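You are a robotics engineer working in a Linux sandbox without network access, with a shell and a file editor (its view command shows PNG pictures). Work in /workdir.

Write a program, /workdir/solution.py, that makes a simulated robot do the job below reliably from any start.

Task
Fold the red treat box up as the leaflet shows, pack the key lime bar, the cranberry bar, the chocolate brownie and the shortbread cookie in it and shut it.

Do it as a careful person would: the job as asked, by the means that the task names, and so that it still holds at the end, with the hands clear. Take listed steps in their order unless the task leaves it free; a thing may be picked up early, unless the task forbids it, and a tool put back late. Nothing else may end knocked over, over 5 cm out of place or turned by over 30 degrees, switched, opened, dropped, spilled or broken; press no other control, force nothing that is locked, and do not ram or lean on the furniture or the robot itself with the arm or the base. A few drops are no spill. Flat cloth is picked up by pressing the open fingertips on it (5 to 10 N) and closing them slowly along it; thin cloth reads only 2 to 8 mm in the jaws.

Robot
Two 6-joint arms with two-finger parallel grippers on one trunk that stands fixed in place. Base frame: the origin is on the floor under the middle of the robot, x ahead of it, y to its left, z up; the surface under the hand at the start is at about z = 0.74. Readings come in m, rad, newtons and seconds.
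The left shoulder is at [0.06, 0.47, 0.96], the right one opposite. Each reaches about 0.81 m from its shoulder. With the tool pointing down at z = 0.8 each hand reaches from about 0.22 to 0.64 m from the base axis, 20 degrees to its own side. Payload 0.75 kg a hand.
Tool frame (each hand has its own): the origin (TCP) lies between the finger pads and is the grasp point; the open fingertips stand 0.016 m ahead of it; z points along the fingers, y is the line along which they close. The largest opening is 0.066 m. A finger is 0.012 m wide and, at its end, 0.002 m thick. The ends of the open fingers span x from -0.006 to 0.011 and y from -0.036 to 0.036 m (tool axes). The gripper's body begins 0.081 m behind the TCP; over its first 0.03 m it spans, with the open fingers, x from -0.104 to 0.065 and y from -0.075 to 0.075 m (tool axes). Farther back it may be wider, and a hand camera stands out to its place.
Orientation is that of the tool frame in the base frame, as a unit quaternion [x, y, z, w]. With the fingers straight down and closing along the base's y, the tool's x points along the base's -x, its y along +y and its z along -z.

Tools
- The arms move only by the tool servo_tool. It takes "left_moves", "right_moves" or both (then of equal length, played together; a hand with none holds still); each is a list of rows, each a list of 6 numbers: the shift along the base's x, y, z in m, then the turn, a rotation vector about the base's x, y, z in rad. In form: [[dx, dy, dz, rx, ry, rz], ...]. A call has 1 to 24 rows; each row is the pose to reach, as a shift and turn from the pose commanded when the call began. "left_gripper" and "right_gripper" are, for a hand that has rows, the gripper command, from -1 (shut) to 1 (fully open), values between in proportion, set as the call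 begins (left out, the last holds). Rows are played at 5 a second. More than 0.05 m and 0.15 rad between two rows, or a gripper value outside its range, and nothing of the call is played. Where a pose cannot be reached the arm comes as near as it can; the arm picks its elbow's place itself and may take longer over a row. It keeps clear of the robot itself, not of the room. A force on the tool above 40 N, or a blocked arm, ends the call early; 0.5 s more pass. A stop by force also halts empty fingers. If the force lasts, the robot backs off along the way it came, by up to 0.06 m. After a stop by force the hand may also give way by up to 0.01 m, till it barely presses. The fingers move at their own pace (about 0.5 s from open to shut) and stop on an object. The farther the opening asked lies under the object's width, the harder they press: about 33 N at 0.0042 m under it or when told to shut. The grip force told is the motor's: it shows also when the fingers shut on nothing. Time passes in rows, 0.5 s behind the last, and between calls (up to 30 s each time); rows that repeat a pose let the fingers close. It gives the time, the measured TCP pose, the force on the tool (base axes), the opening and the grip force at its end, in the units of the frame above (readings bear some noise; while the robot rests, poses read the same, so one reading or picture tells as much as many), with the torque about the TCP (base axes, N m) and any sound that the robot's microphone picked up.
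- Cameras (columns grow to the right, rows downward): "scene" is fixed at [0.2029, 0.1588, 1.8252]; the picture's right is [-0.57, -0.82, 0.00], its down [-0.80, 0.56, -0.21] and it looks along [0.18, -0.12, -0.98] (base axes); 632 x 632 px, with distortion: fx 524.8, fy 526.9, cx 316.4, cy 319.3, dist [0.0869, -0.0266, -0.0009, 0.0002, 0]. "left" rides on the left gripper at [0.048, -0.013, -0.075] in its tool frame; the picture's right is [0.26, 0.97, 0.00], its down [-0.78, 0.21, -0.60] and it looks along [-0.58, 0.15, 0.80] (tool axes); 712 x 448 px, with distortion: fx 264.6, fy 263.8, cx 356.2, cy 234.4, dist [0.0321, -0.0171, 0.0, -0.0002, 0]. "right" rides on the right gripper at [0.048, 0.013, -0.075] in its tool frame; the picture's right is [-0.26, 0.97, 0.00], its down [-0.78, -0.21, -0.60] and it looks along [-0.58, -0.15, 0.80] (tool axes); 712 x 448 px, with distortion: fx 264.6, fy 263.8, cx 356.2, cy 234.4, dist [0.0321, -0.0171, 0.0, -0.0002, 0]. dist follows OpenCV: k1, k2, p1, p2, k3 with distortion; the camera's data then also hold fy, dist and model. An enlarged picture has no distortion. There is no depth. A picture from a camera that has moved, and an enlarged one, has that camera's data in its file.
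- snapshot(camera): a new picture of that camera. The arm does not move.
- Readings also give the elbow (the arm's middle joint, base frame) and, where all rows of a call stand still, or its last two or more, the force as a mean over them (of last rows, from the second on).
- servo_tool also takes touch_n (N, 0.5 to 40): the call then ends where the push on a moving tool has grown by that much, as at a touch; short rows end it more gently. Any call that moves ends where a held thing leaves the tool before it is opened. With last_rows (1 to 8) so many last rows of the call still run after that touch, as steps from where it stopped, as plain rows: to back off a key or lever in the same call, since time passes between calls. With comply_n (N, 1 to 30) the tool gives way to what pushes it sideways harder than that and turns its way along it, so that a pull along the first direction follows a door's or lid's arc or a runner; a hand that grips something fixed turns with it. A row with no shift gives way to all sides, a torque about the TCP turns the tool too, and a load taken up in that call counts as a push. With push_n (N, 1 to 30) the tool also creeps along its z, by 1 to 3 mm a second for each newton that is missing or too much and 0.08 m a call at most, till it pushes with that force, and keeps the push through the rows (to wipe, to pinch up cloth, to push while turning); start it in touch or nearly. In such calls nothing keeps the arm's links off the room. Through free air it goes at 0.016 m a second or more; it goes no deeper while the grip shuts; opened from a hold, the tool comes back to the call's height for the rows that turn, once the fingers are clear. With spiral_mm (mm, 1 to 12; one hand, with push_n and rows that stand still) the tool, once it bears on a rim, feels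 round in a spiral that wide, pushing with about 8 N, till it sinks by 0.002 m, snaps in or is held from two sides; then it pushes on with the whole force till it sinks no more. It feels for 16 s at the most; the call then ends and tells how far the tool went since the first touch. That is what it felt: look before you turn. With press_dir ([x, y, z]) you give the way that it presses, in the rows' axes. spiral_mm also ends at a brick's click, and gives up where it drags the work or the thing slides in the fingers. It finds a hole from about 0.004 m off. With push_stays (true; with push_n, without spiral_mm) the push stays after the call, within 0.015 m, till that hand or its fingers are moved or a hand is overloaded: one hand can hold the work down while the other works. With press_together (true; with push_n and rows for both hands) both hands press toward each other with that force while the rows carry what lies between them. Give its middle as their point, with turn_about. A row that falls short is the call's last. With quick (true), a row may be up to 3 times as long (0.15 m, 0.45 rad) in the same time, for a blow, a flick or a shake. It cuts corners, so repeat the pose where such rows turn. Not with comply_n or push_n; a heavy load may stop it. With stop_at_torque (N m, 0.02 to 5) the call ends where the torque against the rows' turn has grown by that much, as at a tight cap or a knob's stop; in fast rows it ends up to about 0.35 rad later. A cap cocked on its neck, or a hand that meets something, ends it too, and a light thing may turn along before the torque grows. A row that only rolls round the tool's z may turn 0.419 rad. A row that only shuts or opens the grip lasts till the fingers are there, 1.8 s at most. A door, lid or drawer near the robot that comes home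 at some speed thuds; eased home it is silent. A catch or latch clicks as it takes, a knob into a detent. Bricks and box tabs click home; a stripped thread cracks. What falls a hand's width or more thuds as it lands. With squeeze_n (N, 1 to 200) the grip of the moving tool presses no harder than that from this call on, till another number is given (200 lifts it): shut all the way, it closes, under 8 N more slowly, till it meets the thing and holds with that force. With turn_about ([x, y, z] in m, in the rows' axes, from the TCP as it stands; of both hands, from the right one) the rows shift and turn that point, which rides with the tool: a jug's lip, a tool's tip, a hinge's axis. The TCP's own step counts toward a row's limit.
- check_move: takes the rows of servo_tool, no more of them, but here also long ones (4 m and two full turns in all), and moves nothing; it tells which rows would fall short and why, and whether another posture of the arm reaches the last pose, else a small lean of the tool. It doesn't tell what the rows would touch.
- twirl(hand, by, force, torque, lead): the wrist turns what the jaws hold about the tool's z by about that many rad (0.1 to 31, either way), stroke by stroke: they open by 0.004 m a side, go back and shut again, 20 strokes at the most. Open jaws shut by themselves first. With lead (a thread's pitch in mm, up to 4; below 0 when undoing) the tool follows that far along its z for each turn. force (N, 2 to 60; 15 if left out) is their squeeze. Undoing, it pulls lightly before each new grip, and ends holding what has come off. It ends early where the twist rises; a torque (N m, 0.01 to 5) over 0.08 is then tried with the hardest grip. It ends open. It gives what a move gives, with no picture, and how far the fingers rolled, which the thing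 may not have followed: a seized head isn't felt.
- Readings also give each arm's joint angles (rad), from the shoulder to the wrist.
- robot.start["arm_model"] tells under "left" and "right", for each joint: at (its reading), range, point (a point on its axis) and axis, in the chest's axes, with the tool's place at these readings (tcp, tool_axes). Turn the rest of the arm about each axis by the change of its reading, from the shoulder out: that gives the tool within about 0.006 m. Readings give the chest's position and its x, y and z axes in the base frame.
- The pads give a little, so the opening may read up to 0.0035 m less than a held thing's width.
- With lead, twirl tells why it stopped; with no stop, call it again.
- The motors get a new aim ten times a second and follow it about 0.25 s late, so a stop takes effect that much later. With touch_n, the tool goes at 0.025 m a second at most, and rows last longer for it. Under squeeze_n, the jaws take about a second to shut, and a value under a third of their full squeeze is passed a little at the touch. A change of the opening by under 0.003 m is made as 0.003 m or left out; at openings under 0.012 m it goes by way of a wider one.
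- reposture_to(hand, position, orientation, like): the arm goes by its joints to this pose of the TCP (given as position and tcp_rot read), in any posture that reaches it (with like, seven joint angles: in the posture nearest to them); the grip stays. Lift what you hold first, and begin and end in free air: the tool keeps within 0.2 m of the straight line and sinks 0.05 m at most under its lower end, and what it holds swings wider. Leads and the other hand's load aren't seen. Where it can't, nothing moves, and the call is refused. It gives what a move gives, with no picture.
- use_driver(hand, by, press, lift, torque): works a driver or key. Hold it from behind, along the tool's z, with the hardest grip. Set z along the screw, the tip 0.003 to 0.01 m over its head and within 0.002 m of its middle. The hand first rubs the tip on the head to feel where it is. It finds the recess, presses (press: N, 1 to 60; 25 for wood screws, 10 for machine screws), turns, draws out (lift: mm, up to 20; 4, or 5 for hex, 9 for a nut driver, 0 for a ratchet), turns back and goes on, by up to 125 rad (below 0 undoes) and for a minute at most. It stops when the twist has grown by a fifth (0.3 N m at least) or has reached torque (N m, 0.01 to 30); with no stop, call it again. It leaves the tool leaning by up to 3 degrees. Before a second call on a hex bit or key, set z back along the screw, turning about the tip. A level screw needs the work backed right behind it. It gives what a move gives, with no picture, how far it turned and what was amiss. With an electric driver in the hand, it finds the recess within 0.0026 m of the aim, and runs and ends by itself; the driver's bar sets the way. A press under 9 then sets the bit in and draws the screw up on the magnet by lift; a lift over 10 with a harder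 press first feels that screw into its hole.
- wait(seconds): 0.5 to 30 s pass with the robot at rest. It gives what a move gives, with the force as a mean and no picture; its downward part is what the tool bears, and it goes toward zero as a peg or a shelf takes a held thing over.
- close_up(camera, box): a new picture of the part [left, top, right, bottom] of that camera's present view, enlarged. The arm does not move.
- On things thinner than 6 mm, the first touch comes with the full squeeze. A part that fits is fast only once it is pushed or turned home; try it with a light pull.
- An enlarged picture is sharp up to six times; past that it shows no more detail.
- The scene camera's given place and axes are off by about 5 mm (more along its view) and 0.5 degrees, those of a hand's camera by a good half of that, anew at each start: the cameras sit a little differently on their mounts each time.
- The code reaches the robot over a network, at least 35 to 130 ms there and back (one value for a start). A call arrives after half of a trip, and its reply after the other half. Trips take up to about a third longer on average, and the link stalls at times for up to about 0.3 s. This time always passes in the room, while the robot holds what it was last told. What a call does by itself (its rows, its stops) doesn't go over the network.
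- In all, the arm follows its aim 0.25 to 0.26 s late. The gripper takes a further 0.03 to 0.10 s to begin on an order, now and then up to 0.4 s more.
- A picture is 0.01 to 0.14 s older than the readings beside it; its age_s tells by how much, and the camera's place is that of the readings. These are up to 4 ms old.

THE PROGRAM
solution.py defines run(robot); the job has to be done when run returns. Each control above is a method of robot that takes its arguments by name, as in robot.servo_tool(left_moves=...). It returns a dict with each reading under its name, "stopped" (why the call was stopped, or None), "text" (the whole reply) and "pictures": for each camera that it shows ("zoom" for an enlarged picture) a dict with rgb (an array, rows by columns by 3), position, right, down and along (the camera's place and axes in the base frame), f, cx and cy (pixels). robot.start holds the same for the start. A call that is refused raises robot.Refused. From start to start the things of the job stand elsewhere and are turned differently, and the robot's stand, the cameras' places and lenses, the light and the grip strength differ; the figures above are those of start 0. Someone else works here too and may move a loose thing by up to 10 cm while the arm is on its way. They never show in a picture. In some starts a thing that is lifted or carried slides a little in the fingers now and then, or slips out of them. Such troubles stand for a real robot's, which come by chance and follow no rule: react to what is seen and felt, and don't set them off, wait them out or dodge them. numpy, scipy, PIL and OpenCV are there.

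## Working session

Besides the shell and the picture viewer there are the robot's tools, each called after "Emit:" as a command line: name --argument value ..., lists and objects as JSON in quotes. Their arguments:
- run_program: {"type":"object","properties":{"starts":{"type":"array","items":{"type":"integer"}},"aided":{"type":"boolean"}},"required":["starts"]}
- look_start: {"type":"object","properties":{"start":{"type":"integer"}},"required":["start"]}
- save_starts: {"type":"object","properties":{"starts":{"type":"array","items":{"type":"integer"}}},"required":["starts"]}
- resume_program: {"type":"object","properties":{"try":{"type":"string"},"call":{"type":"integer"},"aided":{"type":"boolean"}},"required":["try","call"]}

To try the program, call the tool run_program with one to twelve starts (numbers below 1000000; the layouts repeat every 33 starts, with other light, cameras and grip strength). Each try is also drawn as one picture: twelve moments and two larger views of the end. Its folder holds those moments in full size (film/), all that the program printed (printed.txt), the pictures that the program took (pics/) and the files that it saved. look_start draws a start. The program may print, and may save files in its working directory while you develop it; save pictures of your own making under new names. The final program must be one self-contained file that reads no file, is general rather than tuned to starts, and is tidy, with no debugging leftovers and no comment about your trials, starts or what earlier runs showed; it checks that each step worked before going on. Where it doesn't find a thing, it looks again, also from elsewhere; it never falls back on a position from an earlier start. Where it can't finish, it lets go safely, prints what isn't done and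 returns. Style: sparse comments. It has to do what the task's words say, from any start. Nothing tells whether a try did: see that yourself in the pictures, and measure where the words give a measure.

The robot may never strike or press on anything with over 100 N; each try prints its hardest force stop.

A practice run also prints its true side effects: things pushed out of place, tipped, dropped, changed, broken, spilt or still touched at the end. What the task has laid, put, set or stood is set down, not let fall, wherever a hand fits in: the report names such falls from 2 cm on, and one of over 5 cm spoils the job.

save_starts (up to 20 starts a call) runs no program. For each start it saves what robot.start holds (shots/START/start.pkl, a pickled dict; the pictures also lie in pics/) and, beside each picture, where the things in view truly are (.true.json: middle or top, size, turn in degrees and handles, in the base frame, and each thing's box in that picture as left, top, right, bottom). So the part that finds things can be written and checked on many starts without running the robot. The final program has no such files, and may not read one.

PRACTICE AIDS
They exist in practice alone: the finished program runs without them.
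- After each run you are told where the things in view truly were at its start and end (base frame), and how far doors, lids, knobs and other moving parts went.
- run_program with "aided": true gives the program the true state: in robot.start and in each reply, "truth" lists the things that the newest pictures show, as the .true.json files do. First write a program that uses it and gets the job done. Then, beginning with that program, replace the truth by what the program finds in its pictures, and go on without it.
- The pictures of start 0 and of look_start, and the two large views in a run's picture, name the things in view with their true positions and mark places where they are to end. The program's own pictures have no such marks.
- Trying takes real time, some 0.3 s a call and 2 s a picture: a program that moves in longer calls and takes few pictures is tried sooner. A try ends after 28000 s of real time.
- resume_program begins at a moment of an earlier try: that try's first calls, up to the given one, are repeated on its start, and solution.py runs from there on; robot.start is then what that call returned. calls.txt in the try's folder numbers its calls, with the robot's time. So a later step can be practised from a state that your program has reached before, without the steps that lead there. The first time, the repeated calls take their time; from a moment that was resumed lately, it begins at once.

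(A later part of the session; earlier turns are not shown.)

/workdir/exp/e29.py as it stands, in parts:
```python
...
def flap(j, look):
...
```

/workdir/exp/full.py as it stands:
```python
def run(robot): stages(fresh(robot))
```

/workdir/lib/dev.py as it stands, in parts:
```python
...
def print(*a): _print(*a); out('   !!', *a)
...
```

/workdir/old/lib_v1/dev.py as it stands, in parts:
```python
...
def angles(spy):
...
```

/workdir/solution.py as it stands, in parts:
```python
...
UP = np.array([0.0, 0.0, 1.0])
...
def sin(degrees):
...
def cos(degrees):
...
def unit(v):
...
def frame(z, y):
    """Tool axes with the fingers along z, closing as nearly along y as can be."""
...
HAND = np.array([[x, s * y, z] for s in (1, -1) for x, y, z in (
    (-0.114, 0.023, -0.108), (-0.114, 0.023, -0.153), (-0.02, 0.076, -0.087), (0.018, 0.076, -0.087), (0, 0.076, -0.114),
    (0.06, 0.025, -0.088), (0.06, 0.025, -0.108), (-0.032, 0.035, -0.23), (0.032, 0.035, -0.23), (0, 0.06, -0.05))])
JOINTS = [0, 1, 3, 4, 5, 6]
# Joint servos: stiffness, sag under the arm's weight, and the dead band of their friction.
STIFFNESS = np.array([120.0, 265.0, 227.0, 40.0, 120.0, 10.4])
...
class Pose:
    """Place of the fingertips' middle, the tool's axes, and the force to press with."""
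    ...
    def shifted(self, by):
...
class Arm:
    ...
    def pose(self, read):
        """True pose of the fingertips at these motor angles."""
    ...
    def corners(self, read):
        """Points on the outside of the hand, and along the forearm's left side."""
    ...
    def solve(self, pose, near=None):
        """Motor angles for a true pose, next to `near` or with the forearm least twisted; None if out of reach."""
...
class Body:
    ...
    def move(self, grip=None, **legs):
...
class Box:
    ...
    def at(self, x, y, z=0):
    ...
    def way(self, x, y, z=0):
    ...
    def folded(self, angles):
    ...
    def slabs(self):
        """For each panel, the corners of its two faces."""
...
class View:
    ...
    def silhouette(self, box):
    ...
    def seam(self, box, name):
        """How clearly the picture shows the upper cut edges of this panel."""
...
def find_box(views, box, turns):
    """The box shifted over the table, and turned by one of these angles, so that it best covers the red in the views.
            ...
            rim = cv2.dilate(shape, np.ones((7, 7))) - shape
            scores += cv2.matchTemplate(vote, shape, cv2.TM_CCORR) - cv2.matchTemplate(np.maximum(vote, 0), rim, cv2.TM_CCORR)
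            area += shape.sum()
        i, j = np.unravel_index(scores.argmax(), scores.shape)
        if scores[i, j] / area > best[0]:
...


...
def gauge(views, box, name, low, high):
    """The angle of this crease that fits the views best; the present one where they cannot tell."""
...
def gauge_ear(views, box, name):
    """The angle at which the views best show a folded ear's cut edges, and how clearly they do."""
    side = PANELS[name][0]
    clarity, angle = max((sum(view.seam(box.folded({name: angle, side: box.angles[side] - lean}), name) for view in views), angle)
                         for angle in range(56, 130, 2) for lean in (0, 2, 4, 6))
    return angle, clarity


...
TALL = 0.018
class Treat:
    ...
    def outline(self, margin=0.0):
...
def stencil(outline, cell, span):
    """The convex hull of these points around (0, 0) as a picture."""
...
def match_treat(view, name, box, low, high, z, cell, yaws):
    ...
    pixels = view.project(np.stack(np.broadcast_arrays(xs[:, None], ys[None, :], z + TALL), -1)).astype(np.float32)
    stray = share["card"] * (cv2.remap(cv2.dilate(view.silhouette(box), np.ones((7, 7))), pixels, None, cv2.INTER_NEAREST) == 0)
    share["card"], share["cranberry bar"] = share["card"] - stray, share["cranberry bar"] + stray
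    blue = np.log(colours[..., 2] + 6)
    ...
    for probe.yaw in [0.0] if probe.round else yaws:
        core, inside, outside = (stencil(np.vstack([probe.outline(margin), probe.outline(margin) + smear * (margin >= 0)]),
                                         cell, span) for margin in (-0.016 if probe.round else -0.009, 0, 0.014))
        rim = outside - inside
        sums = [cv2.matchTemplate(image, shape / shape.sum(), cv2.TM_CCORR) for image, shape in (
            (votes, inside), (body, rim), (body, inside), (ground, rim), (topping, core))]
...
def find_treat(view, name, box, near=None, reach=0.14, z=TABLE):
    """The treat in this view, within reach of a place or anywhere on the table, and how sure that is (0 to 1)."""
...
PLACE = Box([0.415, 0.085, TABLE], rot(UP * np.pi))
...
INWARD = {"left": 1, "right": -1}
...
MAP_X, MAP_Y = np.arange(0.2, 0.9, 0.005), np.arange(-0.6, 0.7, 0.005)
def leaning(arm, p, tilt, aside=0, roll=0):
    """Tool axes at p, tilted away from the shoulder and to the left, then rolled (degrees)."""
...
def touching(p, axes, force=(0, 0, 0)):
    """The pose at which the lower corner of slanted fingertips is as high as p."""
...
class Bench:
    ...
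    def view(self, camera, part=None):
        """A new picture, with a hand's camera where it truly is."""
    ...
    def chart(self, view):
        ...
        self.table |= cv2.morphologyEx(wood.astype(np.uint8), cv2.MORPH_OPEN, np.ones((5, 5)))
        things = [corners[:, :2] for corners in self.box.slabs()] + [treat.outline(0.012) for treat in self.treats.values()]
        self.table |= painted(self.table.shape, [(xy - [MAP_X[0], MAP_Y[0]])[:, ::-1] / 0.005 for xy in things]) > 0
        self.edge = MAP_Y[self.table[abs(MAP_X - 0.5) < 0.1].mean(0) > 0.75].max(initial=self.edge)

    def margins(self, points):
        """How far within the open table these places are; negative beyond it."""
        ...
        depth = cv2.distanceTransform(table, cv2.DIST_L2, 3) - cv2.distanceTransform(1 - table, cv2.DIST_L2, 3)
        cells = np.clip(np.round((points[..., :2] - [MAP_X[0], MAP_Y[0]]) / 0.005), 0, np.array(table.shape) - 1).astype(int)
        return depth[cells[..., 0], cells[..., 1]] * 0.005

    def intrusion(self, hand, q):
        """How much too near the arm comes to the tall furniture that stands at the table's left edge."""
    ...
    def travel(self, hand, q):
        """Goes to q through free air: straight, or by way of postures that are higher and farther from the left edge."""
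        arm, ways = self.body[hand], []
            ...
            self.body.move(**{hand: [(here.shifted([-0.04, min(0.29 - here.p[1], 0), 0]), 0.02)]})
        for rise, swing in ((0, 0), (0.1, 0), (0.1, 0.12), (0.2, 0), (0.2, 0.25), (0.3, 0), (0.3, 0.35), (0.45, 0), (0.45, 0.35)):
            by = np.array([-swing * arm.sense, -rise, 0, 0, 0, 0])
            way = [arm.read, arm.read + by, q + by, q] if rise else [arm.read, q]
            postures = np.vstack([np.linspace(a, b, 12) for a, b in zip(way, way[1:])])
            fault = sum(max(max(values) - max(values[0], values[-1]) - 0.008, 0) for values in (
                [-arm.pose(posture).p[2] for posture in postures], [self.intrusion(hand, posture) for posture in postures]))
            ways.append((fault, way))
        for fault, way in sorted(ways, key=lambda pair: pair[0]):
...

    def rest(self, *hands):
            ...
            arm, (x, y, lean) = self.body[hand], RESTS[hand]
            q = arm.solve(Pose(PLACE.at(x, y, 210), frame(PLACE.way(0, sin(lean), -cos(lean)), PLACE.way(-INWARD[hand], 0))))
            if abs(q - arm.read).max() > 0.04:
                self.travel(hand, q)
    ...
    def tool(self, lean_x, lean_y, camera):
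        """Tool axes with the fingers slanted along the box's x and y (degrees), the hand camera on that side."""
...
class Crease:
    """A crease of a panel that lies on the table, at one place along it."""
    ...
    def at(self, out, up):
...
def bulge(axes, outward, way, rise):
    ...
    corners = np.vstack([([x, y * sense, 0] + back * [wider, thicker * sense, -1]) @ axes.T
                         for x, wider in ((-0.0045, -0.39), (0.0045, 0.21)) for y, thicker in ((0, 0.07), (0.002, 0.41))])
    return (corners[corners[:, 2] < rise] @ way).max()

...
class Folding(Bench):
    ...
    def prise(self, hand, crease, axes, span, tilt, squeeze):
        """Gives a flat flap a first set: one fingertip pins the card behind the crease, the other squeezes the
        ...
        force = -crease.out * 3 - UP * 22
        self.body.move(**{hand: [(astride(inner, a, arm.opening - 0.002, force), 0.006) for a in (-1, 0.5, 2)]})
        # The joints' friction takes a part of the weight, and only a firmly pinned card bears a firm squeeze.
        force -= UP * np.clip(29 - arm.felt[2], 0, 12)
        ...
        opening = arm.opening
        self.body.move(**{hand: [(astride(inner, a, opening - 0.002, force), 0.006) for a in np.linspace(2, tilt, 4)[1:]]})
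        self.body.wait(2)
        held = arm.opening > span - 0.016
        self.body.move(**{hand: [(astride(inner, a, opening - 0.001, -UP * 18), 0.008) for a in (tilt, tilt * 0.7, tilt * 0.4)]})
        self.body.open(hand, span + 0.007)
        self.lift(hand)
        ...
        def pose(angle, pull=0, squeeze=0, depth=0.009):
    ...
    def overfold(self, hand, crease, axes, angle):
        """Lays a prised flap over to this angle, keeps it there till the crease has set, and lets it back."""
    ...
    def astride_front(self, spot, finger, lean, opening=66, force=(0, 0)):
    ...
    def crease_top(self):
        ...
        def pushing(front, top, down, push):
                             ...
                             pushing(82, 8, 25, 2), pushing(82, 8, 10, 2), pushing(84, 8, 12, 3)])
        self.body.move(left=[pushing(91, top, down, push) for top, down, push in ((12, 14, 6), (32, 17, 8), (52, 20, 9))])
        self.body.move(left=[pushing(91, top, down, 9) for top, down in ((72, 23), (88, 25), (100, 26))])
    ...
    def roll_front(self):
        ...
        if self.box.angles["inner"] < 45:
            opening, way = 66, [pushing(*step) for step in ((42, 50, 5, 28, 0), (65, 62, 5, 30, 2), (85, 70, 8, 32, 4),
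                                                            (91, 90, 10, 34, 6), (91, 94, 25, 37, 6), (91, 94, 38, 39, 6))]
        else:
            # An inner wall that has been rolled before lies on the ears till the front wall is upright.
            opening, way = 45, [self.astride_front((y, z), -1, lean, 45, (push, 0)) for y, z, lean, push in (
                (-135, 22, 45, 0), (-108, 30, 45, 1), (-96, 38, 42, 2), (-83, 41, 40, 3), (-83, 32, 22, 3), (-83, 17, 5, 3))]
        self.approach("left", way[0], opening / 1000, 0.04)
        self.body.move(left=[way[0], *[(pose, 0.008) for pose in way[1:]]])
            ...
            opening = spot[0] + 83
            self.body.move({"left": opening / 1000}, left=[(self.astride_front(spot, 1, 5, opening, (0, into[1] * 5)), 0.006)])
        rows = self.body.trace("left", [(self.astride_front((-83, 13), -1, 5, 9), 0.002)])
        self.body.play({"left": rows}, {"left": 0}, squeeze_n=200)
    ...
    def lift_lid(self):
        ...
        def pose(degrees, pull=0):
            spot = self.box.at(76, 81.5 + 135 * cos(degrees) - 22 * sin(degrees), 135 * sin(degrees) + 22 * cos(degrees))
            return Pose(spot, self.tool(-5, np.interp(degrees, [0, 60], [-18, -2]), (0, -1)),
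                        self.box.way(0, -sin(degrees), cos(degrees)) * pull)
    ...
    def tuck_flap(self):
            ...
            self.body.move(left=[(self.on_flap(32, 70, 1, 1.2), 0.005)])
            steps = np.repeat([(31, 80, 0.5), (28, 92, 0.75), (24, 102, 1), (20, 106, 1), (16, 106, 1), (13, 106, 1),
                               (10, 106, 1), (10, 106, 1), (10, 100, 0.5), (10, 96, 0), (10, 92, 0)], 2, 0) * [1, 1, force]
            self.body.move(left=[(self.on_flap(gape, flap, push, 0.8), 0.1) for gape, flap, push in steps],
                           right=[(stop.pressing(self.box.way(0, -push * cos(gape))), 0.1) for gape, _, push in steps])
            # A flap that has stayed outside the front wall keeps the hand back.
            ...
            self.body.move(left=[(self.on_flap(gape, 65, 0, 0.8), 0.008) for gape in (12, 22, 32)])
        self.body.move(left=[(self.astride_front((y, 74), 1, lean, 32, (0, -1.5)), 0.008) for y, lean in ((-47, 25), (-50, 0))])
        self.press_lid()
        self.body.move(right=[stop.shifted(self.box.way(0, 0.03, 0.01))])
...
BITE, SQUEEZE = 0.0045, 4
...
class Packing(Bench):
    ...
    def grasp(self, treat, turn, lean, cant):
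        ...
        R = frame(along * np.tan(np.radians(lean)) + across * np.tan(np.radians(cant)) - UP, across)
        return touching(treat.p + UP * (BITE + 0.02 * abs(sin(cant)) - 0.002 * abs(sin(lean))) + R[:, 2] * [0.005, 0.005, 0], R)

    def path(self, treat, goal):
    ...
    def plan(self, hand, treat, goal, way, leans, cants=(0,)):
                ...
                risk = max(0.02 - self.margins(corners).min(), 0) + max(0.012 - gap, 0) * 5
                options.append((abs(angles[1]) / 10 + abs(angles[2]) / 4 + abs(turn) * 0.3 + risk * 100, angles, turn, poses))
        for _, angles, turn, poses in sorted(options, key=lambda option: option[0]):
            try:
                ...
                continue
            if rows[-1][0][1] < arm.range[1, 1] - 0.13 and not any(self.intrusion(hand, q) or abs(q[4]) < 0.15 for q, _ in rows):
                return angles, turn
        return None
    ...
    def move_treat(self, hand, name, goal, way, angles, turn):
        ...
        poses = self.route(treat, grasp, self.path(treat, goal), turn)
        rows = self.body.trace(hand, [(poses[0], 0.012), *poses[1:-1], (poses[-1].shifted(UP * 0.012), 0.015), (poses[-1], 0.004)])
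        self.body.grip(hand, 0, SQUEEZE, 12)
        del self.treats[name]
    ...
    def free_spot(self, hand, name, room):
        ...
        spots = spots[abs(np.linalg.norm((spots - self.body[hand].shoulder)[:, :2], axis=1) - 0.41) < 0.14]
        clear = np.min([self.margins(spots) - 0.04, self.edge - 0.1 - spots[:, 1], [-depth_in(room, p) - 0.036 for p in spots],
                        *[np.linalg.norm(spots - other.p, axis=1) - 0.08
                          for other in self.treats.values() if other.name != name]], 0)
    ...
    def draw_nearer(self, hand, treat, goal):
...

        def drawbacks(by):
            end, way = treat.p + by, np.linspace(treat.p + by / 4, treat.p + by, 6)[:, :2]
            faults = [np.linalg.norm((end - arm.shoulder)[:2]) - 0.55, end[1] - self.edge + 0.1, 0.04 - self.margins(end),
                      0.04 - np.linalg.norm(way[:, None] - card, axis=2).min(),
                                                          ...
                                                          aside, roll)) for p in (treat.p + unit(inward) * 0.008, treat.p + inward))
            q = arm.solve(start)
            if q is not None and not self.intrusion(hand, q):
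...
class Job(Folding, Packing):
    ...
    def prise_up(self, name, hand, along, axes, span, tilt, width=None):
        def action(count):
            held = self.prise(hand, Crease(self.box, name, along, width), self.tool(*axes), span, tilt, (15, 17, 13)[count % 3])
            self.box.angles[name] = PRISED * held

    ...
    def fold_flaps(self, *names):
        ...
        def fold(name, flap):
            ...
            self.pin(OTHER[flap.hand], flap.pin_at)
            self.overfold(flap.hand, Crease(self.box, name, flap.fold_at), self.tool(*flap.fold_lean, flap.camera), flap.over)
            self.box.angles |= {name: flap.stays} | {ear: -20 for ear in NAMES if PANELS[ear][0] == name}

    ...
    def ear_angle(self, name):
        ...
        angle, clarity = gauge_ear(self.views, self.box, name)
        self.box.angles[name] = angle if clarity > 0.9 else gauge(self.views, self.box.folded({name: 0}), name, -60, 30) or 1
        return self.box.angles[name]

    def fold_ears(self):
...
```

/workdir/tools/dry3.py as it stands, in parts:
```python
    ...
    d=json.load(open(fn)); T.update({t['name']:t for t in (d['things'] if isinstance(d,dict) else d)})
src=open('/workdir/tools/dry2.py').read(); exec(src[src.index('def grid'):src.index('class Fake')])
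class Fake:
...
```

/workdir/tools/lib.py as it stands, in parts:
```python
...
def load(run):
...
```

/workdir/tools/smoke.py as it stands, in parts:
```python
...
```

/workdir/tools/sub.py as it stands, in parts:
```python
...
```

```bash
cd /workdir; cp -r lib old/lib_060; cat > /tmp/e.py <<'E'
import sys; sys.path.insert(0,'/workdir/tools')
from sub import *
cut('a_','    (-0.114, 0.023, -0.108)','JOINTS =','''    (-0.114, 0.023, -0.108), (-0.114, 0.023, -0.153), (-0.02, 0.076, -0.087), (0.018, 0.076, -0.087),
    (0, 0.076, -0.114), (0.06, 0.025, -0.088), (0.06, 0.025, -0.108), (-0.032, 0.035, -0.23), (0.032, 0.035, -0.23),
    (0, 0.06, -0.05))])
''')
sub('b_s','''            scores += cv2.matchTemplate(vote, shape, cv2.TM_CCORR) - cv2.matchTemplate(np.maximum(vote, 0), rim, cv2.TM_CCORR)
''','''            scores += cv2.matchTemplate(vote, shape, cv2.TM_CCORR)
            scores -= cv2.matchTemplate(np.maximum(vote, 0), rim, cv2.TM_CCORR)
''')
cut('b_s','    clarity, angle = max((sum','    return angle, clarity','''    guesses = [box.folded({name: angle, side: box.angles[side] - lean})
               for angle in range(56, 130, 2) for lean in (0, 2, 4, 6)]
    clarity, angle = max((sum(view.seam(guess, name) for view in views), guess.angles[name]) for guess in guesses)
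''')
sub('b_t','''    stray = share["card"] * (cv2.remap(cv2.dilate(view.silhouette(box), np.ones((7, 7))), pixels, None, cv2.INTER_NEAREST) == 0)
''','''    on_box = cv2.remap(cv2.dilate(view.silhouette(box), np.ones((7, 7))), pixels, None, cv2.INTER_NEAREST)
    stray = share["card"] * (on_box == 0)
''')
cut('b_t','        core, inside, outside = (stencil','        rim = outside','''        core, inside, outside = (
            stencil(np.vstack([probe.outline(margin), probe.outline(margin) + smear * (margin >= 0)]), cell, span)
            for margin in (-0.016 if probe.round else -0.009, 0, 0.014))
''')
sub('c_','''        things = [corners[:, :2] for corners in self.box.slabs()] + [treat.outline(0.012) for treat in self.treats.values()]
''','''        things = [corners[:, :2] for corners in self.box.slabs()]
        things += [treat.outline(0.012) for treat in self.treats.values()]
''')
sub('c_','''        cells = np.clip(np.round((points[..., :2] - [MAP_X[0], MAP_Y[0]]) / 0.005), 0, np.array(table.shape) - 1).astype(int)
''','''        cells = np.round((points[..., :2] - [MAP_X[0], MAP_Y[0]]) / 0.005).astype(int)
        cells = np.clip(cells, 0, np.array(table.shape) - 1)
''')
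sub('c_','straight, or by way of postures that are higher and farther from the left edge.','straight, or by way of postures higher up and farther from the left edge.')
sub('c_','''(0.2, 0.25), (0.3, 0), (0.3, 0.35), (0.45, 0), (0.45, 0.35)):''','''(0.2, 0.25), (0.3, 0), (0.3, 0.35),
                            (0.45, 0), (0.45, 0.35)):''')
cut('c_','            fault = sum(max(max(values)','            ways.append','''            lows = [-arm.pose(posture).p[2] for posture in postures]
            intrusions = [self.intrusion(hand, posture) for posture in postures]
            fault = sum(max(max(values) - max(values[0], values[-1]) - 0.008, 0) for values in (lows, intrusions))
''')
sub('c_','''            q = arm.solve(Pose(PLACE.at(x, y, 210), frame(PLACE.way(0, sin(lean), -cos(lean)), PLACE.way(-INWARD[hand], 0))))
''','''            axes = frame(PLACE.way(0, sin(lean), -cos(lean)), PLACE.way(-INWARD[hand], 0))
            q = arm.solve(Pose(PLACE.at(x, y, 210), axes))
''')
sub('d_','''(0.0045, 0.21)) for y, thicker''','''(0.0045, 0.21))
                         for y, thicker''')
sub('d_','''opening - 0.002, force), 0.006) for a in np.linspace(2''','''opening - 0.002, force), 0.006)
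                                 for a in np.linspace(2''')
sub('d_','''-UP * 18), 0.008) for a in (tilt,''','''-UP * 18), 0.008)
                                 for a in (tilt,''')
sub('d_','''pushing(91, top, down, push) for top, down, push in ((12, 14, 6), (32, 17, 8), (52, 20, 9))]''','''pushing(91, *step) for step in ((12, 14, 6), (32, 17, 8), (52, 20, 9))]''')
cut('d_','            opening, way = 66, [pushing','        else:','''            opening, way = 66, [pushing(*step) for step in (
                (42, 50, 5, 28, 0), (65, 62, 5, 30, 2), (85, 70, 8, 32, 4), (91, 90, 10, 34, 6), (91, 94, 25, 37, 6),
                (91, 94, 38, 39, 6))]
''')
sub('d_','''(-83, 32, 22, 3), (-83, 17, 5, 3))]''','''(-83, 32, 22, 3),
                (-83, 17, 5, 3))]''')
sub('d_','''            self.body.move({"left": opening / 1000}, left=[(self.astride_front(spot, 1, 5, opening, (0, into[1] * 5)), 0.006)])
''','''            pose = self.astride_front(spot, 1, 5, opening, (0, into[1] * 5))
            self.body.move({"left": opening / 1000}, left=[(pose, 0.006)])
''')
sub('d_','''22 * sin(degrees), 135 * sin(degrees)''','''22 * sin(degrees),
                               135 * sin(degrees)''')
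cut('d_','            steps = np.repeat([(31','            self.body.move(left=[(self.on_flap(gape, flap','''            steps = np.repeat([(31, 80, 0.5), (28, 92, 0.75), (24, 102, 1), (20, 106, 1), (16, 106, 1), (13, 106, 1),
                               (10, 106, 1), (10, 106, 1), (10, 100, 0.5), (10, 96, 0), (10, 92, 0)], 2, 0)
            steps[:, 2] *= force
''')
sub('d_','''(0, -1.5)), 0.008) for y, lean''','''(0, -1.5)), 0.008)
                             for y, lean''')
sub('e_','''        return touching(treat.p + UP * (BITE + 0.02 * abs(sin(cant)) - 0.002 * abs(sin(lean))) + R[:, 2] * [0.005, 0.005, 0], R)
''','''        height = BITE + 0.02 * abs(sin(cant)) - 0.002 * abs(sin(lean))
        return touching(treat.p + UP * height + R[:, 2] * [0.005, 0.005, 0], R)
''')
sub('e_','''                options.append((abs(angles[1]) / 10 + abs(angles[2]) / 4 + abs(turn) * 0.3 + risk * 100, angles, turn, poses))
''','''                effort = abs(angles[1]) / 10 + abs(angles[2]) / 4 + abs(turn) * 0.3
                options.append((effort + risk * 100, angles, turn, poses))
''')
sub('e_','''            if rows[-1][0][1] < arm.range[1, 1] - 0.13 and not any(self.intrusion(hand, q) or abs(q[4]) < 0.15 for q, _ in rows):
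''','''            awkward = any(self.intrusion(hand, q) or abs(q[4]) < 0.15 for q, _ in rows)
            if rows[-1][0][1] < arm.range[1, 1] - 0.13 and not awkward:
''')
sub('e_','''*poses[1:-1], (poses[-1].shifted(UP * 0.012), 0.015), (poses[-1], 0.004)])''','''*poses[1:-1], (poses[-1].shifted(UP * 0.012), 0.015),
                                      (poses[-1], 0.004)])''')
sub('e_','''self.edge - 0.1 - spots[:, 1], [-depth_in''','''self.edge - 0.1 - spots[:, 1],
                        [-depth_in''')
cut('e_','            faults = [np.linalg.norm((end','            q = arm.solve(start)','''            gaps = np.array([np.linalg.norm(way - other.p[:2], axis=1).min() for other in self.treats.values()])
            faults = [reach(end) - 0.55, end[1] - self.edge + 0.1, 0.04 - self.margins(end),
                      0.04 - np.linalg.norm(way[:, None] - card, axis=2).min(), *(0.15 - 2 * gaps)]
            return np.linalg.norm(end - goal) + 5 * np.maximum(faults, 0).sum()

        inward = min((np.array([cos(a), sin(a), 0]) * length
                      for a in range(0, 360, 15) for length in (0.05, 0.08, 0.11)), key=drawbacks)
        for aside, roll in product((0, 15, 30, 40), (0, 90 * INWARD[hand])):
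            start, end = (touching(p + UP * TALL, leaning(arm, p, np.interp(reach(p), [0.56, 0.72], [8, 48]), aside, roll))
                          for p in (treat.p + unit(inward) * 0.008, treat.p + inward))
''')
sub('e_','''        def drawbacks(by):''','''        def reach(p):
            return np.linalg.norm((p - arm.shoulder)[:2])

        def drawbacks(by):''')
sub('f_','''            held = self.prise(hand, Crease(self.box, name, along, width), self.tool(*axes), span, tilt, (15, 17, 13)[count % 3])
''','''            crease = Crease(self.box, name, along, width)
            held = self.prise(hand, crease, self.tool(*axes), span, tilt, (15, 17, 13)[count % 3])
''')
sub('f_','''            self.overfold(flap.hand, Crease(self.box, name, flap.fold_at), self.tool(*flap.fold_lean, flap.camera), flap.over)
''','''            axes = self.tool(*flap.fold_lean, flap.camera)
            self.overfold(flap.hand, Crease(self.box, name, flap.fold_at), axes, flap.over)
''')
sub('f_','''        self.box.angles[name] = angle if clarity > 0.9 else gauge(self.views, self.box.folded({name: 0}), name, -60, 30) or 1
        return self.box.angles[name]
''','''        if clarity <= 0.9:
            angle = gauge(self.views, self.box.folded({name: 0}), name, -60, 30) or 1
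        self.box.angles[name] = angle
        return angle
''')
E
python3 /tmp/e.py; ./mk; awk 'length>122' solution.py | wc -l; ./mk exp/full.py && python3 tools/smoke.py 30 | tail -2; DYN=1 python3 tools/dry3.py 1 | cut -c1-150; cat > /tmp/t.py <<'E'
import sys; sys.path.insert(0,'/workdir/tools')
from lib import *
R=load('059_start3'); P=[(a,b) for a,b in zip(R,R[1:]) if a['camera']=='left' and b['camera']=='right' and b['n']-a['n']<=1]
for a,b in P:
    T=true_angles(a,b)
    if T.get('near front ear',0)>60 and T.get('front',0)<5:
        V=[view_of(a),view_of(b)]; box=box_of(a); print(gauge_ear(V,box,'near front ear'),T['near front ear'], find_box(V,box,range(-8,9,4))[1], find_treat(V[0],'key lime bar',box)[1]); break
E
python3 /tmp/t.py
```

```text
1
1 get_ready 91s q4=15[drag_box<<lambda>]
1 fold_sides 118s 
1 fold_ears 100s 
1 fold_front 137s hands=28[lift<seat_tabs]
1 fold_lid 181s box=15[press<pin]
1 fold_back 54s 
   drawn key lime bar [0.76 0.31] [0.65 0.34]
   move left key [0.651 0.339] [0.58 0.31] (0, 0, 8) 99
   move left key [0.58 0.31] [0.453 0.113] (0, 0, 0) -73
   move left cra [0.415 0.388] [0.377 0.113] (180, 0, 0) -41
   move left cho [0.583 0.404] [0.58 0.36] (180, 30, 0) -106
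   move left cho [0.58 0.36] [0.449 0.044] (270, 0, 0) 12
   move right sho [ 0.547 -0.317] [0.382 0.043] (330, 15, 0) 8
1 pack 157s q4=11[move_treat<move_treat] -dq=-21[move_treat<move_treat]
1 shut 47s box=0[tuck_flap<action]
(88, np.float32(1.9626219)) 88.5 0.9183433 0.7451906enough
```

```bash
cd /workdir
./mk exp/full.py
```

```text
(no output)
```

Emit:
run_program --starts '[34,35,37,38,40,42,43,44,47,50]' --aided true

```text
start 34: the program ran to its end; ended at 997 s after 542 calls; force stops 0; side effects: none; picture: runs/061_start34/film.png
truly, at the start (base frame, m): red treat box middle [0.482, 0.099, 0.741], turned 173.0 degrees; key lime bar middle [0.757, 0.311, 0.749], turned -116.0 degrees; red treat box inside top [0.481, 0.097, 0.743], turned 173.0 degrees; cranberry bar middle [0.415, 0.388, 0.749], turned 131.0 degrees; chocolate brownie middle [0.583, 0.404, 0.749], turned -86.0 degrees; shortbread cookie middle [0.547, -0.317, 0.749], turned 112.0 degrees; red treat box right lid wing middle [0.357, -0.097, 0.741], turned to 0.0 degrees (shut 90.0, open 0.0); red treat box right back ear middle [0.359, 0.008, 0.741], turned to 0.0 degrees (shut 90.0, open 0.0); red treat box lid middle [0.457, -0.106, 0.741], turned to 0.0 degrees (shut 90.0, open 0.0); red treat box right front ear middle [0.384, 0.219, 0.741], turned to -0.0 degrees (shut 90.0, open 0.0); red treat box right side middle [0.372, 0.112, 0.741], turned to 0.0 degrees (shut 90.0, open 0.0); red treat box back wall middle [0.469, -0.006, 0.741], turned to -0.0 degrees (shut 90.0, open 0.0); red treat box inner wall middle [0.5, 0.258, 0.741], turned to 0.0 degrees (shut 90.0, open 0.0); red treat box wall top middle [0.497, 0.231, 0.741], turned to -0.0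 degrees (shut 90.0, open 0.0); red treat box lid flap middle [0.446, -0.201, 0.741], turned to 0.0 degrees (shut 90.0, open 0.0); red treat box front wall middle [0.494, 0.204, 0.741], turned to -0.0 degrees (shut 90.0, open 0.0)
truly, at the end (base frame, m): red treat box middle [0.429, 0.1, 0.741], turned 179.0 degrees; key lime bar middle [0.465, 0.13, 0.752], turned 89.0 degrees; red treat box inside top [0.429, 0.099, 0.743], turned 179.0 degrees; cranberry bar middle [0.389, 0.125, 0.752], turned 89.0 degrees; chocolate brownie middle [0.461, 0.059, 0.752], turned -1.0 degrees; shortbread cookie middle [0.394, 0.054, 0.752], turned 111.0 degrees; red treat box wall top middle [0.43, 0.179, 0.789], turned to 94.1 degrees (shut 90.0, open 0.0); red treat box front wall middle [0.43, 0.182, 0.766], turned to 89.4 degrees (shut 90.0, open 0.0); red treat box right front ear middle [0.373, 0.179, 0.766], turned to 89.6 degrees (shut 90.0, open 0.0); red treat box lid flap middle [0.43, 0.17, 0.769], turned to 86.7 degrees (shut 90.0, open 0.0); red treat box inner wall middle [0.43, 0.175, 0.765], turned to 85.1 degrees (shut 90.0, open 0.0); red treat box left front ear middle [0.487, 0.178, 0.765], turned to 89.6 degrees (shut 90.0, open 0.0); red treat box lid middle [0.429, 0.093, 0.789], turned to 92.9 degrees (shut 90.0, open 0.0); red treat box right lid wing middle [0.347, 0.097, 0.771], turned to 87.8 degrees (shut 90.0, open 0.0); red treat box right side middle [0.343, 0.101, 0.766], turned to 89.7 degrees (shut 90.0, open 0.0); red treat box left lid wing middle [0.51, 0.095, 0.771], turned to 95.0 degrees (shut 90.0, open 0.0)
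truly, parts that move: red treat box right lid wing turns from 90 (shut) to 0 (open) degrees: 0 at the start, 0 to 162.5 on the way, 87.8 at the end; red treat box right back ear turns from 90 (shut) to 0 (open) degrees: 0 at the start, -49.1 to 156.6 on the way, 89.4 at the end; red treat box lid turns from 90 (shut) to 0 (open) degrees: 0 at the start, -1.2 to 92.9 on the way, 92.9 at the end; red treat box right front ear turns from 90 (shut) to 0 (open) degrees: -0 at the start, -49.1 to 153.1 on the way, 89.6 at the end; red treat box right side turns from 90 (shut) to 0 (open) degrees: 0 at the start, 0 to 151.9 on the way, 89.7 at the end; red treat box back wall turns from 90 (shut) to 0 (open) degrees: -0 at the start, -0.7 to 90.6 on the way, 87.4 at the end; red treat box inner wall turns from 90 (shut) to 0 (open) degrees: 0 at the start, 0 to 110 on the way, 85.1 at the end; red treat box wall top turns from 90 (shut) to 0 (open) degrees: -0 at the start, -1.7 to 98.8 on the way, 94.1 at the end
DONE shut c542 t997

start 35: the program ran to its end; ended at 1006 s after 523 calls; force stops 0; side effects: none; picture: runs/061_start35/film.png
truly, at the start (base frame, m): red treat box middle [0.414, 0.131, 0.741], turned -162.0 degrees; key lime bar middle [0.58, 0.328, 0.749], turned 107.0 degrees; red treat box inside top [0.414, 0.13, 0.743], turned -162.0 degrees; cranberry bar middle [0.451, 0.403, 0.749], turned -112.0 degrees; chocolate brownie middle [0.677, 0.378, 0.749], turned 140.0 degrees; shortbread cookie middle [0.557, -0.223, 0.749], turned 67.0 degrees; red treat box right back ear middle [0.341, -0.003, 0.741], turned to 0.0 degrees (shut 90.0, open 0.0); red treat box right lid wing middle [0.383, -0.099, 0.741], turned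 to 0.0 degrees (shut 90.0, open 0.0); red treat box right side middle [0.309, 0.097, 0.741], turned to 0.0 degrees (shut 90.0, open 0.0); red treat box back wall middle [0.447, 0.031, 0.741], turned to -0.0 degrees (shut 90.0, open 0.0); red treat box lid middle [0.478, -0.065, 0.741], turned to 0.0 degrees (shut 90.0, open 0.0); red treat box right front ear middle [0.275, 0.199, 0.741], turned to -0.0 degrees (shut 90.0, open 0.0); red treat box left front ear middle [0.485, 0.268, 0.741], turned to -0.0 degrees (shut 90.0, open 0.0); red treat box inner wall middle [0.364, 0.284, 0.741], turned to 0.0 degrees (shut 90.0, open 0.0); red treat box lid flap middle [0.508, -0.156, 0.741], turned to 0.0 degrees (shut 90.0, open 0.0); stew can middle [0.506, 0.589, 1.275], turned -69.0 degrees
truly, at the end (base frame, m): red treat box middle [0.414, 0.094, 0.741], turned -175.0 degrees; key lime bar middle [0.446, 0.124, 0.752], turned 94.0 degrees; red treat box inside top [0.414, 0.092, 0.743], turned -175.0 degrees; cranberry bar middle [0.371, 0.121, 0.752], turned -86.0 degrees; chocolate brownie middle [0.449, 0.048, 0.752], turned 94.0 degrees; shortbread cookie middle [0.383, 0.048, 0.752], turned 48.0 degrees; red treat box wall top middle [0.408, 0.172, 0.789], turned to 94.1 degrees (shut 90.0, open 0.0); red treat box front wall middle [0.407, 0.175, 0.766], turned to 89.4 degrees (shut 90.0, open 0.0); red treat box lid flap middle [0.408, 0.164, 0.773], turned to 87.8 degrees (shut 90.0, open 0.0); red treat box inner wall middle [0.408, 0.168, 0.765], turned to 85.0 degrees (shut 90.0, open 0.0); red treat box left front ear middle [0.464, 0.177, 0.765], turned to 89.6 degrees (shut 90.0, open 0.0); red treat box right front ear middle [0.35, 0.167, 0.766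], turned to 89.6 degrees (shut 90.0, open 0.0); red treat box lid middle [0.415, 0.087, 0.791], turned to 91.6 degrees (shut 90.0, open 0.0); red treat box left lid wing middle [0.495, 0.097, 0.773], turned to 94.9 degrees (shut 90.0, open 0.0); red treat box left side middle [0.5, 0.101, 0.766], turned to 91.4 degrees (shut 90.0, open 0.0); red treat box right lid wing middle [0.332, 0.083, 0.772], turned to 87.8 degrees (shut 90.0, open 0.0)
truly, parts that move: red treat box right back ear turns from 90 (shut) to 0 (open) degrees: 0 at the start, -48.9 to 156.1 on the way, 89.8 at the end; red treat box right lid wing turns from 90 (shut) to 0 (open) degrees: 0 at the start, 0 to 158.2 on the way, 87.8 at the end; red treat box right side turns from 90 (shut) to 0 (open) degrees: 0 at the start, 0 to 151.8 on the way, 89.7 at the end; red treat box back wall turns from 90 (shut) to 0 (open) degrees: -0 at the start, -1.2 to 90.5 on the way, 87.3 at the end; red treat box lid turns from 90 (shut) to 0 (open) degrees: 0 at the start, -1.3 to 91.6 on the way, 91.6 at the end; red treat box right front ear turns from 90 (shut) to 0 (open) degrees: -0 at the start, -48.9 to 147 on the way, 89.6 at the end; red treat box left front ear turns from 90 (shut) to 0 (open) degrees: -0 at the start, -74.3 to 145.6 on the way, 89.6 at the end; red treat box inner wall turns from 90 (shut) to 0 (open) degrees: 0 at the start, 0 to 111.8 on the way, 85 at the end
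DONE shut c523 t1006

start 37: the program ran to its end; ended at 973 s after 526 calls; force stops 0; side effects: none; picture: runs/061_start37/film.png
truly, at the start (base frame, m): red treat box middle [0.431, 0.092, 0.741], turned -171.0 degrees; key lime bar middle [0.504, 0.333, 0.749], turned 45.0 degrees; red treat box inside top [0.431, 0.091, 0.743], turned -171.0 degrees; cranberry bar middle [0.412, 0.374, 0.749], turned 170.0 degrees; chocolate brownie middle [0.596, 0.358, 0.749], turned 66.0 degrees; shortbread cookie middle [0.336, -0.368, 0.749], turned -118.0 degrees; red treat box right back ear middle [0.338, -0.029, 0.741], turned to 0.0 degrees (shut 90.0, open 0.0); red treat box right side middle [0.322, 0.075, 0.741], turned to 0.0 degrees (shut 90.0, open 0.0); red treat box right lid wing middle [0.364, -0.13, 0.741], turned to 0.0 degrees (shut 90.0, open 0.0); red treat box back wall middle [0.447, -0.012, 0.741], turned to -0.0 degrees (shut 90.0, open 0.0); red treat box inner wall middle [0.406, 0.251, 0.741], turned to 0.0 degrees (shut 90.0, open 0.0); flashlight battery middle [0.546, 0.58, 0.889], turned -90.0 degrees; red treat box wall top middle [0.41, 0.224, 0.741], turned to -0.0 degrees (shut 90.0, open 0.0); red treat box lid middle [0.463, -0.111, 0.741], turned to 0.0 degrees (shut 90.0, open 0.0); red treat box front wall middle [0.415, 0.197, 0.741], turned to -0.0 degrees (shut 90.0, open 0.0); red treat box right front ear middle [0.305, 0.181, 0.741], turned to -0.0 degrees (shut 90.0, open 0.0)
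truly, at the end (base frame, m): red treat box middle [0.428, 0.102, 0.741], turned -176.0 degrees; key lime bar middle [0.462, 0.132, 0.752], turned -86.0 degrees; red treat box inside top [0.428, 0.101, 0.743], turned -176.0 degrees; cranberry bar middle [0.385, 0.127, 0.752], turned 94.0 degrees; chocolate brownie middle [0.462, 0.061, 0.752], turned 94.0 degrees; shortbread cookie middle [0.396, 0.059, 0.752], turned -174.0 degrees; red treat box wall top middle [0.422, 0.181, 0.789], turned to 94.1 degrees (shut 90.0, open 0.0); red treat box front wall middle [0.421, 0.184, 0.766], turned to 89.4 degrees (shut 90.0, open 0.0); red treat box inner wall middle [0.422, 0.177, 0.765], turned to 85.0 degrees (shut 90.0, open 0.0); red treat box right front ear middle [0.365, 0.176, 0.765], turned to 89.6 degrees (shut 90.0, open 0.0); red treat box lid flap middle [0.422, 0.172, 0.767], turned to 86.0 degrees (shut 90.0, open 0.0); red treat box left front ear middle [0.478, 0.185, 0.765], turned to 89.6 degrees (shut 90.0, open 0.0); flashlight battery middle [0.546, 0.58, 0.889], turned -90.0 degrees; red treat box lid middle [0.428, 0.095, 0.788], turned to 93.6 degrees (shut 90.0, open 0.0); red treat box right lid wing middle [0.346, 0.092, 0.769], turned to 88.4 degrees (shut 90.0, open 0.0); red treat box right side middle [0.342, 0.096, 0.766], turned to 90.5 degrees (shut 90.0, open 0.0)
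truly, parts that move: red treat box right back ear turns from 90 (shut) to 0 (open) degrees: 0 at the start, -55.8 to 156.9 on the way, 89.7 at the end; red treat box right side turns from 90 (shut) to 0 (open) degrees: 0 at the start, 0 to 153.8 on the way, 90.5 at the end; red treat box right lid wing turns from 90 (shut) to 0 (open) degrees: 0 at the start, 0 to 157.6 on the way, 88.4 at the end; red treat box back wall turns from 90 (shut) to 0 (open) degrees: -0 at the start, -0.7 to 90.5 on the way, 87.4 at the end; red treat box inner wall turns from 90 (shut) to 0 (open) degrees: 0 at the start, 0 to 110.5 on the way, 85 at the end; red treat box wall top turns from 90 (shut) to 0 (open) degrees: -0 at the start, -1.8 to 99.1 on the way, 94.1 at the end; red treat box lid turns from 90 (shut) to 0 (open) degrees: 0 at the start, -1.2 to 93.6 on the way, 93.6 at the end; red treat box front wall turns from 90 (shut) to 0 (open) degrees: -0 at the start, -0.4 to 90.7 on the way, 89.4 at the end
DONE shut c525 t972

start 38: the program ran to its end; ended at 989 s after 522 calls; force stops 0; side effects: none; picture: runs/061_start38/film.png
truly, at the start (base frame, m): red treat box middle [0.442, 0.072, 0.741], turned 177.0 degrees; key lime bar middle [0.377, 0.325, 0.749], turned -108.0 degrees; red treat box inside top [0.442, 0.071, 0.743], turned 177.0 degrees; cranberry bar middle [0.671, 0.222, 0.749], turned 104.0 degrees; chocolate brownie middle [0.644, 0.376, 0.749], turned -14.0 degrees; shortbread cookie middle [0.515, -0.323, 0.749], turned -33.0 degrees; red treat box right lid wing middle [0.331, -0.131, 0.741], turned to 0.0 degrees (shut 90.0, open 0.0); red treat box right back ear middle [0.326, -0.027, 0.741], turned to 0.0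 degrees (shut 90.0, open 0.0); red treat box lid middle [0.431, -0.134, 0.741], turned to 0.0 degrees (shut 90.0, open 0.0); red treat box back wall middle [0.436, -0.033, 0.741], turned to -0.0 degrees (shut 90.0, open 0.0); red treat box right side middle [0.331, 0.078, 0.741], turned to 0.0 degrees (shut 90.0, open 0.0); red treat box lid flap middle [0.426, -0.229, 0.741], turned to 0.0 degrees (shut 90.0, open 0.0); red treat box left lid wing middle [0.531, -0.142, 0.741], turned to 0.0 degrees (shut 90.0, open 0.0); red treat box left back ear middle [0.547, -0.038, 0.741], turned to 0.0 degrees (shut 90.0, open 0.0); red treat box right front ear middle [0.337, 0.185, 0.741], turned to -0.0 degrees (shut 90.0, open 0.0); red treat box inner wall middle [0.45, 0.232, 0.741], turned to 0.0 degrees (shut 90.0, open 0.0)
truly, at the end (base frame, m): red treat box middle [0.415, 0.098, 0.741], turned -177.0 degrees; key lime bar middle [0.45, 0.124, 0.752], turned -89.0 degrees; red treat box inside top [0.415, 0.096, 0.743], turned -177.0 degrees; cranberry bar middle [0.372, 0.12, 0.752], turned 91.0 degrees; chocolate brownie middle [0.447, 0.058, 0.752], turned -87.0 degrees; shortbread cookie middle [0.379, 0.055, 0.752], turned -29.0 degrees; red treat box wall top middle [0.411, 0.176, 0.789], turned to 94.4 degrees (shut 90.0, open 0.0); red treat box front wall middle [0.411, 0.18, 0.766], turned to 89.4 degrees (shut 90.0, open 0.0); red treat box lid flap middle [0.411, 0.168, 0.769], turned to 86.7 degrees (shut 90.0, open 0.0); red treat box inner wall middle [0.411, 0.172, 0.765], turned to 84.7 degrees (shut 90.0, open 0.0); red treat box right front ear middle [0.354, 0.174, 0.766], turned to 89.6 degrees (shut 90.0, open 0.0); red treat box left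 front ear middle [0.468, 0.179, 0.765], turned to 89.6 degrees (shut 90.0, open 0.0); flashlight battery middle [0.546, 0.58, 0.889], turned -90.0 degrees; red treat box lid middle [0.415, 0.091, 0.789], turned to 92.9 degrees (shut 90.0, open 0.0); red treat box right lid wing middle [0.332, 0.09, 0.771], turned to 87.8 degrees (shut 90.0, open 0.0); red treat box left lid wing middle [0.495, 0.097, 0.771], turned to 94.4 degrees (shut 90.0, open 0.0)
truly, parts that move: red treat box right lid wing turns from 90 (shut) to 0 (open) degrees: 0 at the start, 0 to 161.8 on the way, 87.8 at the end; red treat box right back ear turns from 90 (shut) to 0 (open) degrees: 0 at the start, -37.1 to 157.1 on the way, 89.4 at the end; red treat box lid turns from 90 (shut) to 0 (open) degrees: 0 at the start, -1.3 to 92.9 on the way, 92.9 at the end; red treat box back wall turns from 90 (shut) to 0 (open) degrees: -0 at the start, -1.3 to 90.5 on the way, 87.4 at the end; red treat box right side turns from 90 (shut) to 0 (open) degrees: 0 at the start, 0 to 148.8 on the way, 89.7 at the end; red treat box lid flap turns from 90 (shut) to 0 (open) degrees: 0 at the start, 0 to 123.3 on the way, 86.7 at the end; red treat box left lid wing turns from 90 (shut) to 0 (open) degrees: 0 at the start, 0 to 160.6 on the way, 94.4 at the end; red treat box left back ear turns from 90 (shut) to 0 (open) degrees: 0 at the start, -69.3 to 153 on the way, 89.5 at the end
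DONE shut c522 t989

start 40: the program ran to its end; ended at 1187 s after 666 calls; force stops 1, the hardest at 40 N; side effects: none; picture: runs/061_start40/film.png
truly, at the start (base frame, m): red treat box middle [0.437, 0.155, 0.741], turned 151.0 degrees; key lime bar middle [0.52, 0.416, 0.749], turned 129.0 degrees; red treat box inside top [0.437, 0.154, 0.743], turned 151.0 degrees; cranberry bar middle [0.354, 0.375, 0.749], turned 61.0 degrees; chocolate brownie middle [0.538, 0.507, 0.749], turned 64.0 degrees; shortbread cookie middle [0.436, -0.264, 0.749], turned 26.0 degrees; red treat box right lid wing middle [0.247, 0.022, 0.741], turned to 0.0 degrees (shut 90.0, open 0.0); red treat box lid middle [0.337, -0.025, 0.741], turned to -0.0 degrees (shut 90.0, open 0.0); red treat box right back ear middle [0.29, 0.117, 0.741], turned to 0.0 degrees (shut 90.0, open 0.0); red treat box back wall middle [0.386, 0.063, 0.741], turned to -0.0 degrees (shut 90.0, open 0.0); red treat box lid flap middle [0.29, -0.109, 0.741], turned to 0.0 degrees (shut 90.0, open 0.0); red treat box left lid wing middle [0.423, -0.077, 0.741], turned to 0.0 degrees (shut 90.0, open 0.0); red treat box right side middle [0.341, 0.209, 0.741], turned to 0.0 degrees (shut 90.0, open 0.0); red treat box left back ear middle [0.482, 0.009, 0.741], turned to 0.0 degrees (shut 90.0, open 0.0); red treat box right front ear middle [0.393, 0.303, 0.741], turned to -0.0 degrees (shut 90.0, open 0.0); red treat box left side middle [0.534, 0.101, 0.741], turned to 0.0 degrees (shut 90.0, open 0.0)
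truly, at the end (base frame, m): red treat box middle [0.421, 0.097, 0.741], turned -179.0 degrees; key lime bar middle [0.454, 0.125, 0.752], turned 89.0 degrees; red treat box inside top [0.421, 0.095, 0.743], turned -179.0 degrees; cranberry bar middle [0.378, 0.128, 0.752], turned 92.0 degrees; chocolate brownie middle [0.45, 0.06, 0.752], turned 2.0 degrees; shortbread cookie middle [0.439, -0.347, 0.749], turned 15.0 degrees; red treat box wall top middle [0.419, 0.175, 0.789], turned to 94.1 degrees (shut 90.0, open 0.0); red treat box lid flap middle [0.426, -0.132, 0.889], turned to 71.3 degrees (shut 90.0, open 0.0); red treat box front wall middle [0.419, 0.179, 0.766], turned to 89.4 degrees (shut 90.0, open 0.0); red treat box right front ear middle [0.362, 0.174, 0.766], turned to 89.6 degrees (shut 90.0, open 0.0); red treat box inner wall middle [0.419, 0.172, 0.765], turned to 85.1 degrees (shut 90.0, open 0.0); red treat box left front ear middle [0.476, 0.177, 0.766], turned to 89.6 degrees (shut 90.0, open 0.0); red treat box right side middle [0.334, 0.095, 0.766], turned to 89.7 degrees (shut 90.0, open 0.0); red treat box lid middle [0.425, -0.08, 0.822], turned to -0.1 degrees (shut 90.0, open 0.0); red treat box left side middle [0.508, 0.099, 0.766], turned to 89.8 degrees (shut 90.0, open 0.0); red treat box right lid wing middle [0.342, -0.073, 0.838], turned to 87.1 degrees (shut 90.0, open 0.0)
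truly, parts that move: red treat box right lid wing turns from 90 (shut) to 0 (open) degrees: 0 at the start, 0 to 162.2 on the way, 87.1 at the end; red treat box lid turns from 90 (shut) to 0 (open) degrees: -0 at the start, -1.1 to 10 on the way, -0.1 at the end; red treat box right back ear turns from 90 (shut) to 0 (open) degrees: 0 at the start, -55.3 to 157 on the way, 91.9 at the end; red treat box back wall turns from 90 (shut) to 0 (open) degrees: -0 at the start, -1 to 40.6 on the way, 40 at the end; red treat box lid flap turns from 90 (shut) to 0 (open) degrees: 0 at the start, 0 to 126 on the way, 71.3 at the end; red treat box left lid wing turns from 90 (shut) to 0 (open) degrees: 0 at the start, 0 to 161.1 on the way, 95 at the end; red treat box right side turns from 90 (shut) to 0 (open) degrees: 0 at the start, 0 to 153.7 on the way, 89.7 at the end; red treat box left back ear turns from 90 (shut) to 0 (open) degrees: 0 at the start, -53.1 to 154.3 on the way, 90.2 at the end
prise up the far side: stopped (left hand): the force on the tool passed its limit at 40 N (the readings are from after the stop); the commanded pose is now the measured one
pack the key lime bar: the key lime bar is no longer there
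pack the chocolate brownie: stopped in row 5 (left hand): the held thing left the tool; the commanded pose is now the measured one
pack the shortbread cookie: the shortbread cookie is no longer there
pack the shortbread cookie: the shortbread cookie is no longer there
pack the shortbread cookie: the shortbread cookie is no longer there
pack the shortbread cookie: the shortbread cookie is no longer there
pack the shortbread cookie: the shortbread cookie is no longer there
pack the shortbread cookie: the shortbread cookie is no longer there
pack the shortbread cookie: the shortbread cookie is no longer there
pack the shortbread cookie: the shortbread cookie is no longer there
STOPPED pack could not pack the shortbread cookie

start 42: the program ran to its end; ended at 1053 s after 575 calls; force stops 0; side effects: none; picture: runs/061_start42/film.png
truly, at the start (base frame, m): red treat box middle [0.399, 0.143, 0.741], turned 165.0 degrees; key lime bar middle [0.613, 0.347, 0.749], turned -46.0 degrees; red treat box inside top [0.399, 0.141, 0.743], turned 165.0 degrees; cranberry bar middle [0.516, 0.334, 0.749], turned -16.0 degrees; chocolate brownie middle [0.401, 0.406, 0.749], turned -63.0 degrees; shortbread cookie middle [0.466, -0.259, 0.749], turned 55.0 degrees; red treat box right front ear middle [0.32, 0.275, 0.741], turned to -0.0 degrees (shut 90.0, open 0.0); red treat box inner wall middle [0.441, 0.298, 0.741], turned to 0.0 degrees (shut 90.0, open 0.0); red treat box right lid wing middle [0.249, -0.033, 0.741], turned to 0.0 degrees (shut 90.0, open 0.0); red treat box wall top middle [0.434, 0.272, 0.741], turned to -0.0 degrees (shut 90.0, open 0.0); red treat box front wall middle [0.427, 0.245, 0.741], turned to -0.0 degrees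 (shut 90.0, open 0.0); red treat box lid middle [0.346, -0.056, 0.741], turned to -0.0 degrees (shut 90.0, open 0.0); red treat box right back ear middle [0.266, 0.07, 0.741], turned to 0.0 degrees (shut 90.0, open 0.0); red treat box back wall middle [0.372, 0.041, 0.741], turned to -0.0 degrees (shut 90.0, open 0.0); red treat box lid flap middle [0.322, -0.149, 0.741], turned to 0.0 degrees (shut 90.0, open 0.0); red treat box right side middle [0.292, 0.172, 0.741], turned to -0.0 degrees (shut 90.0, open 0.0)
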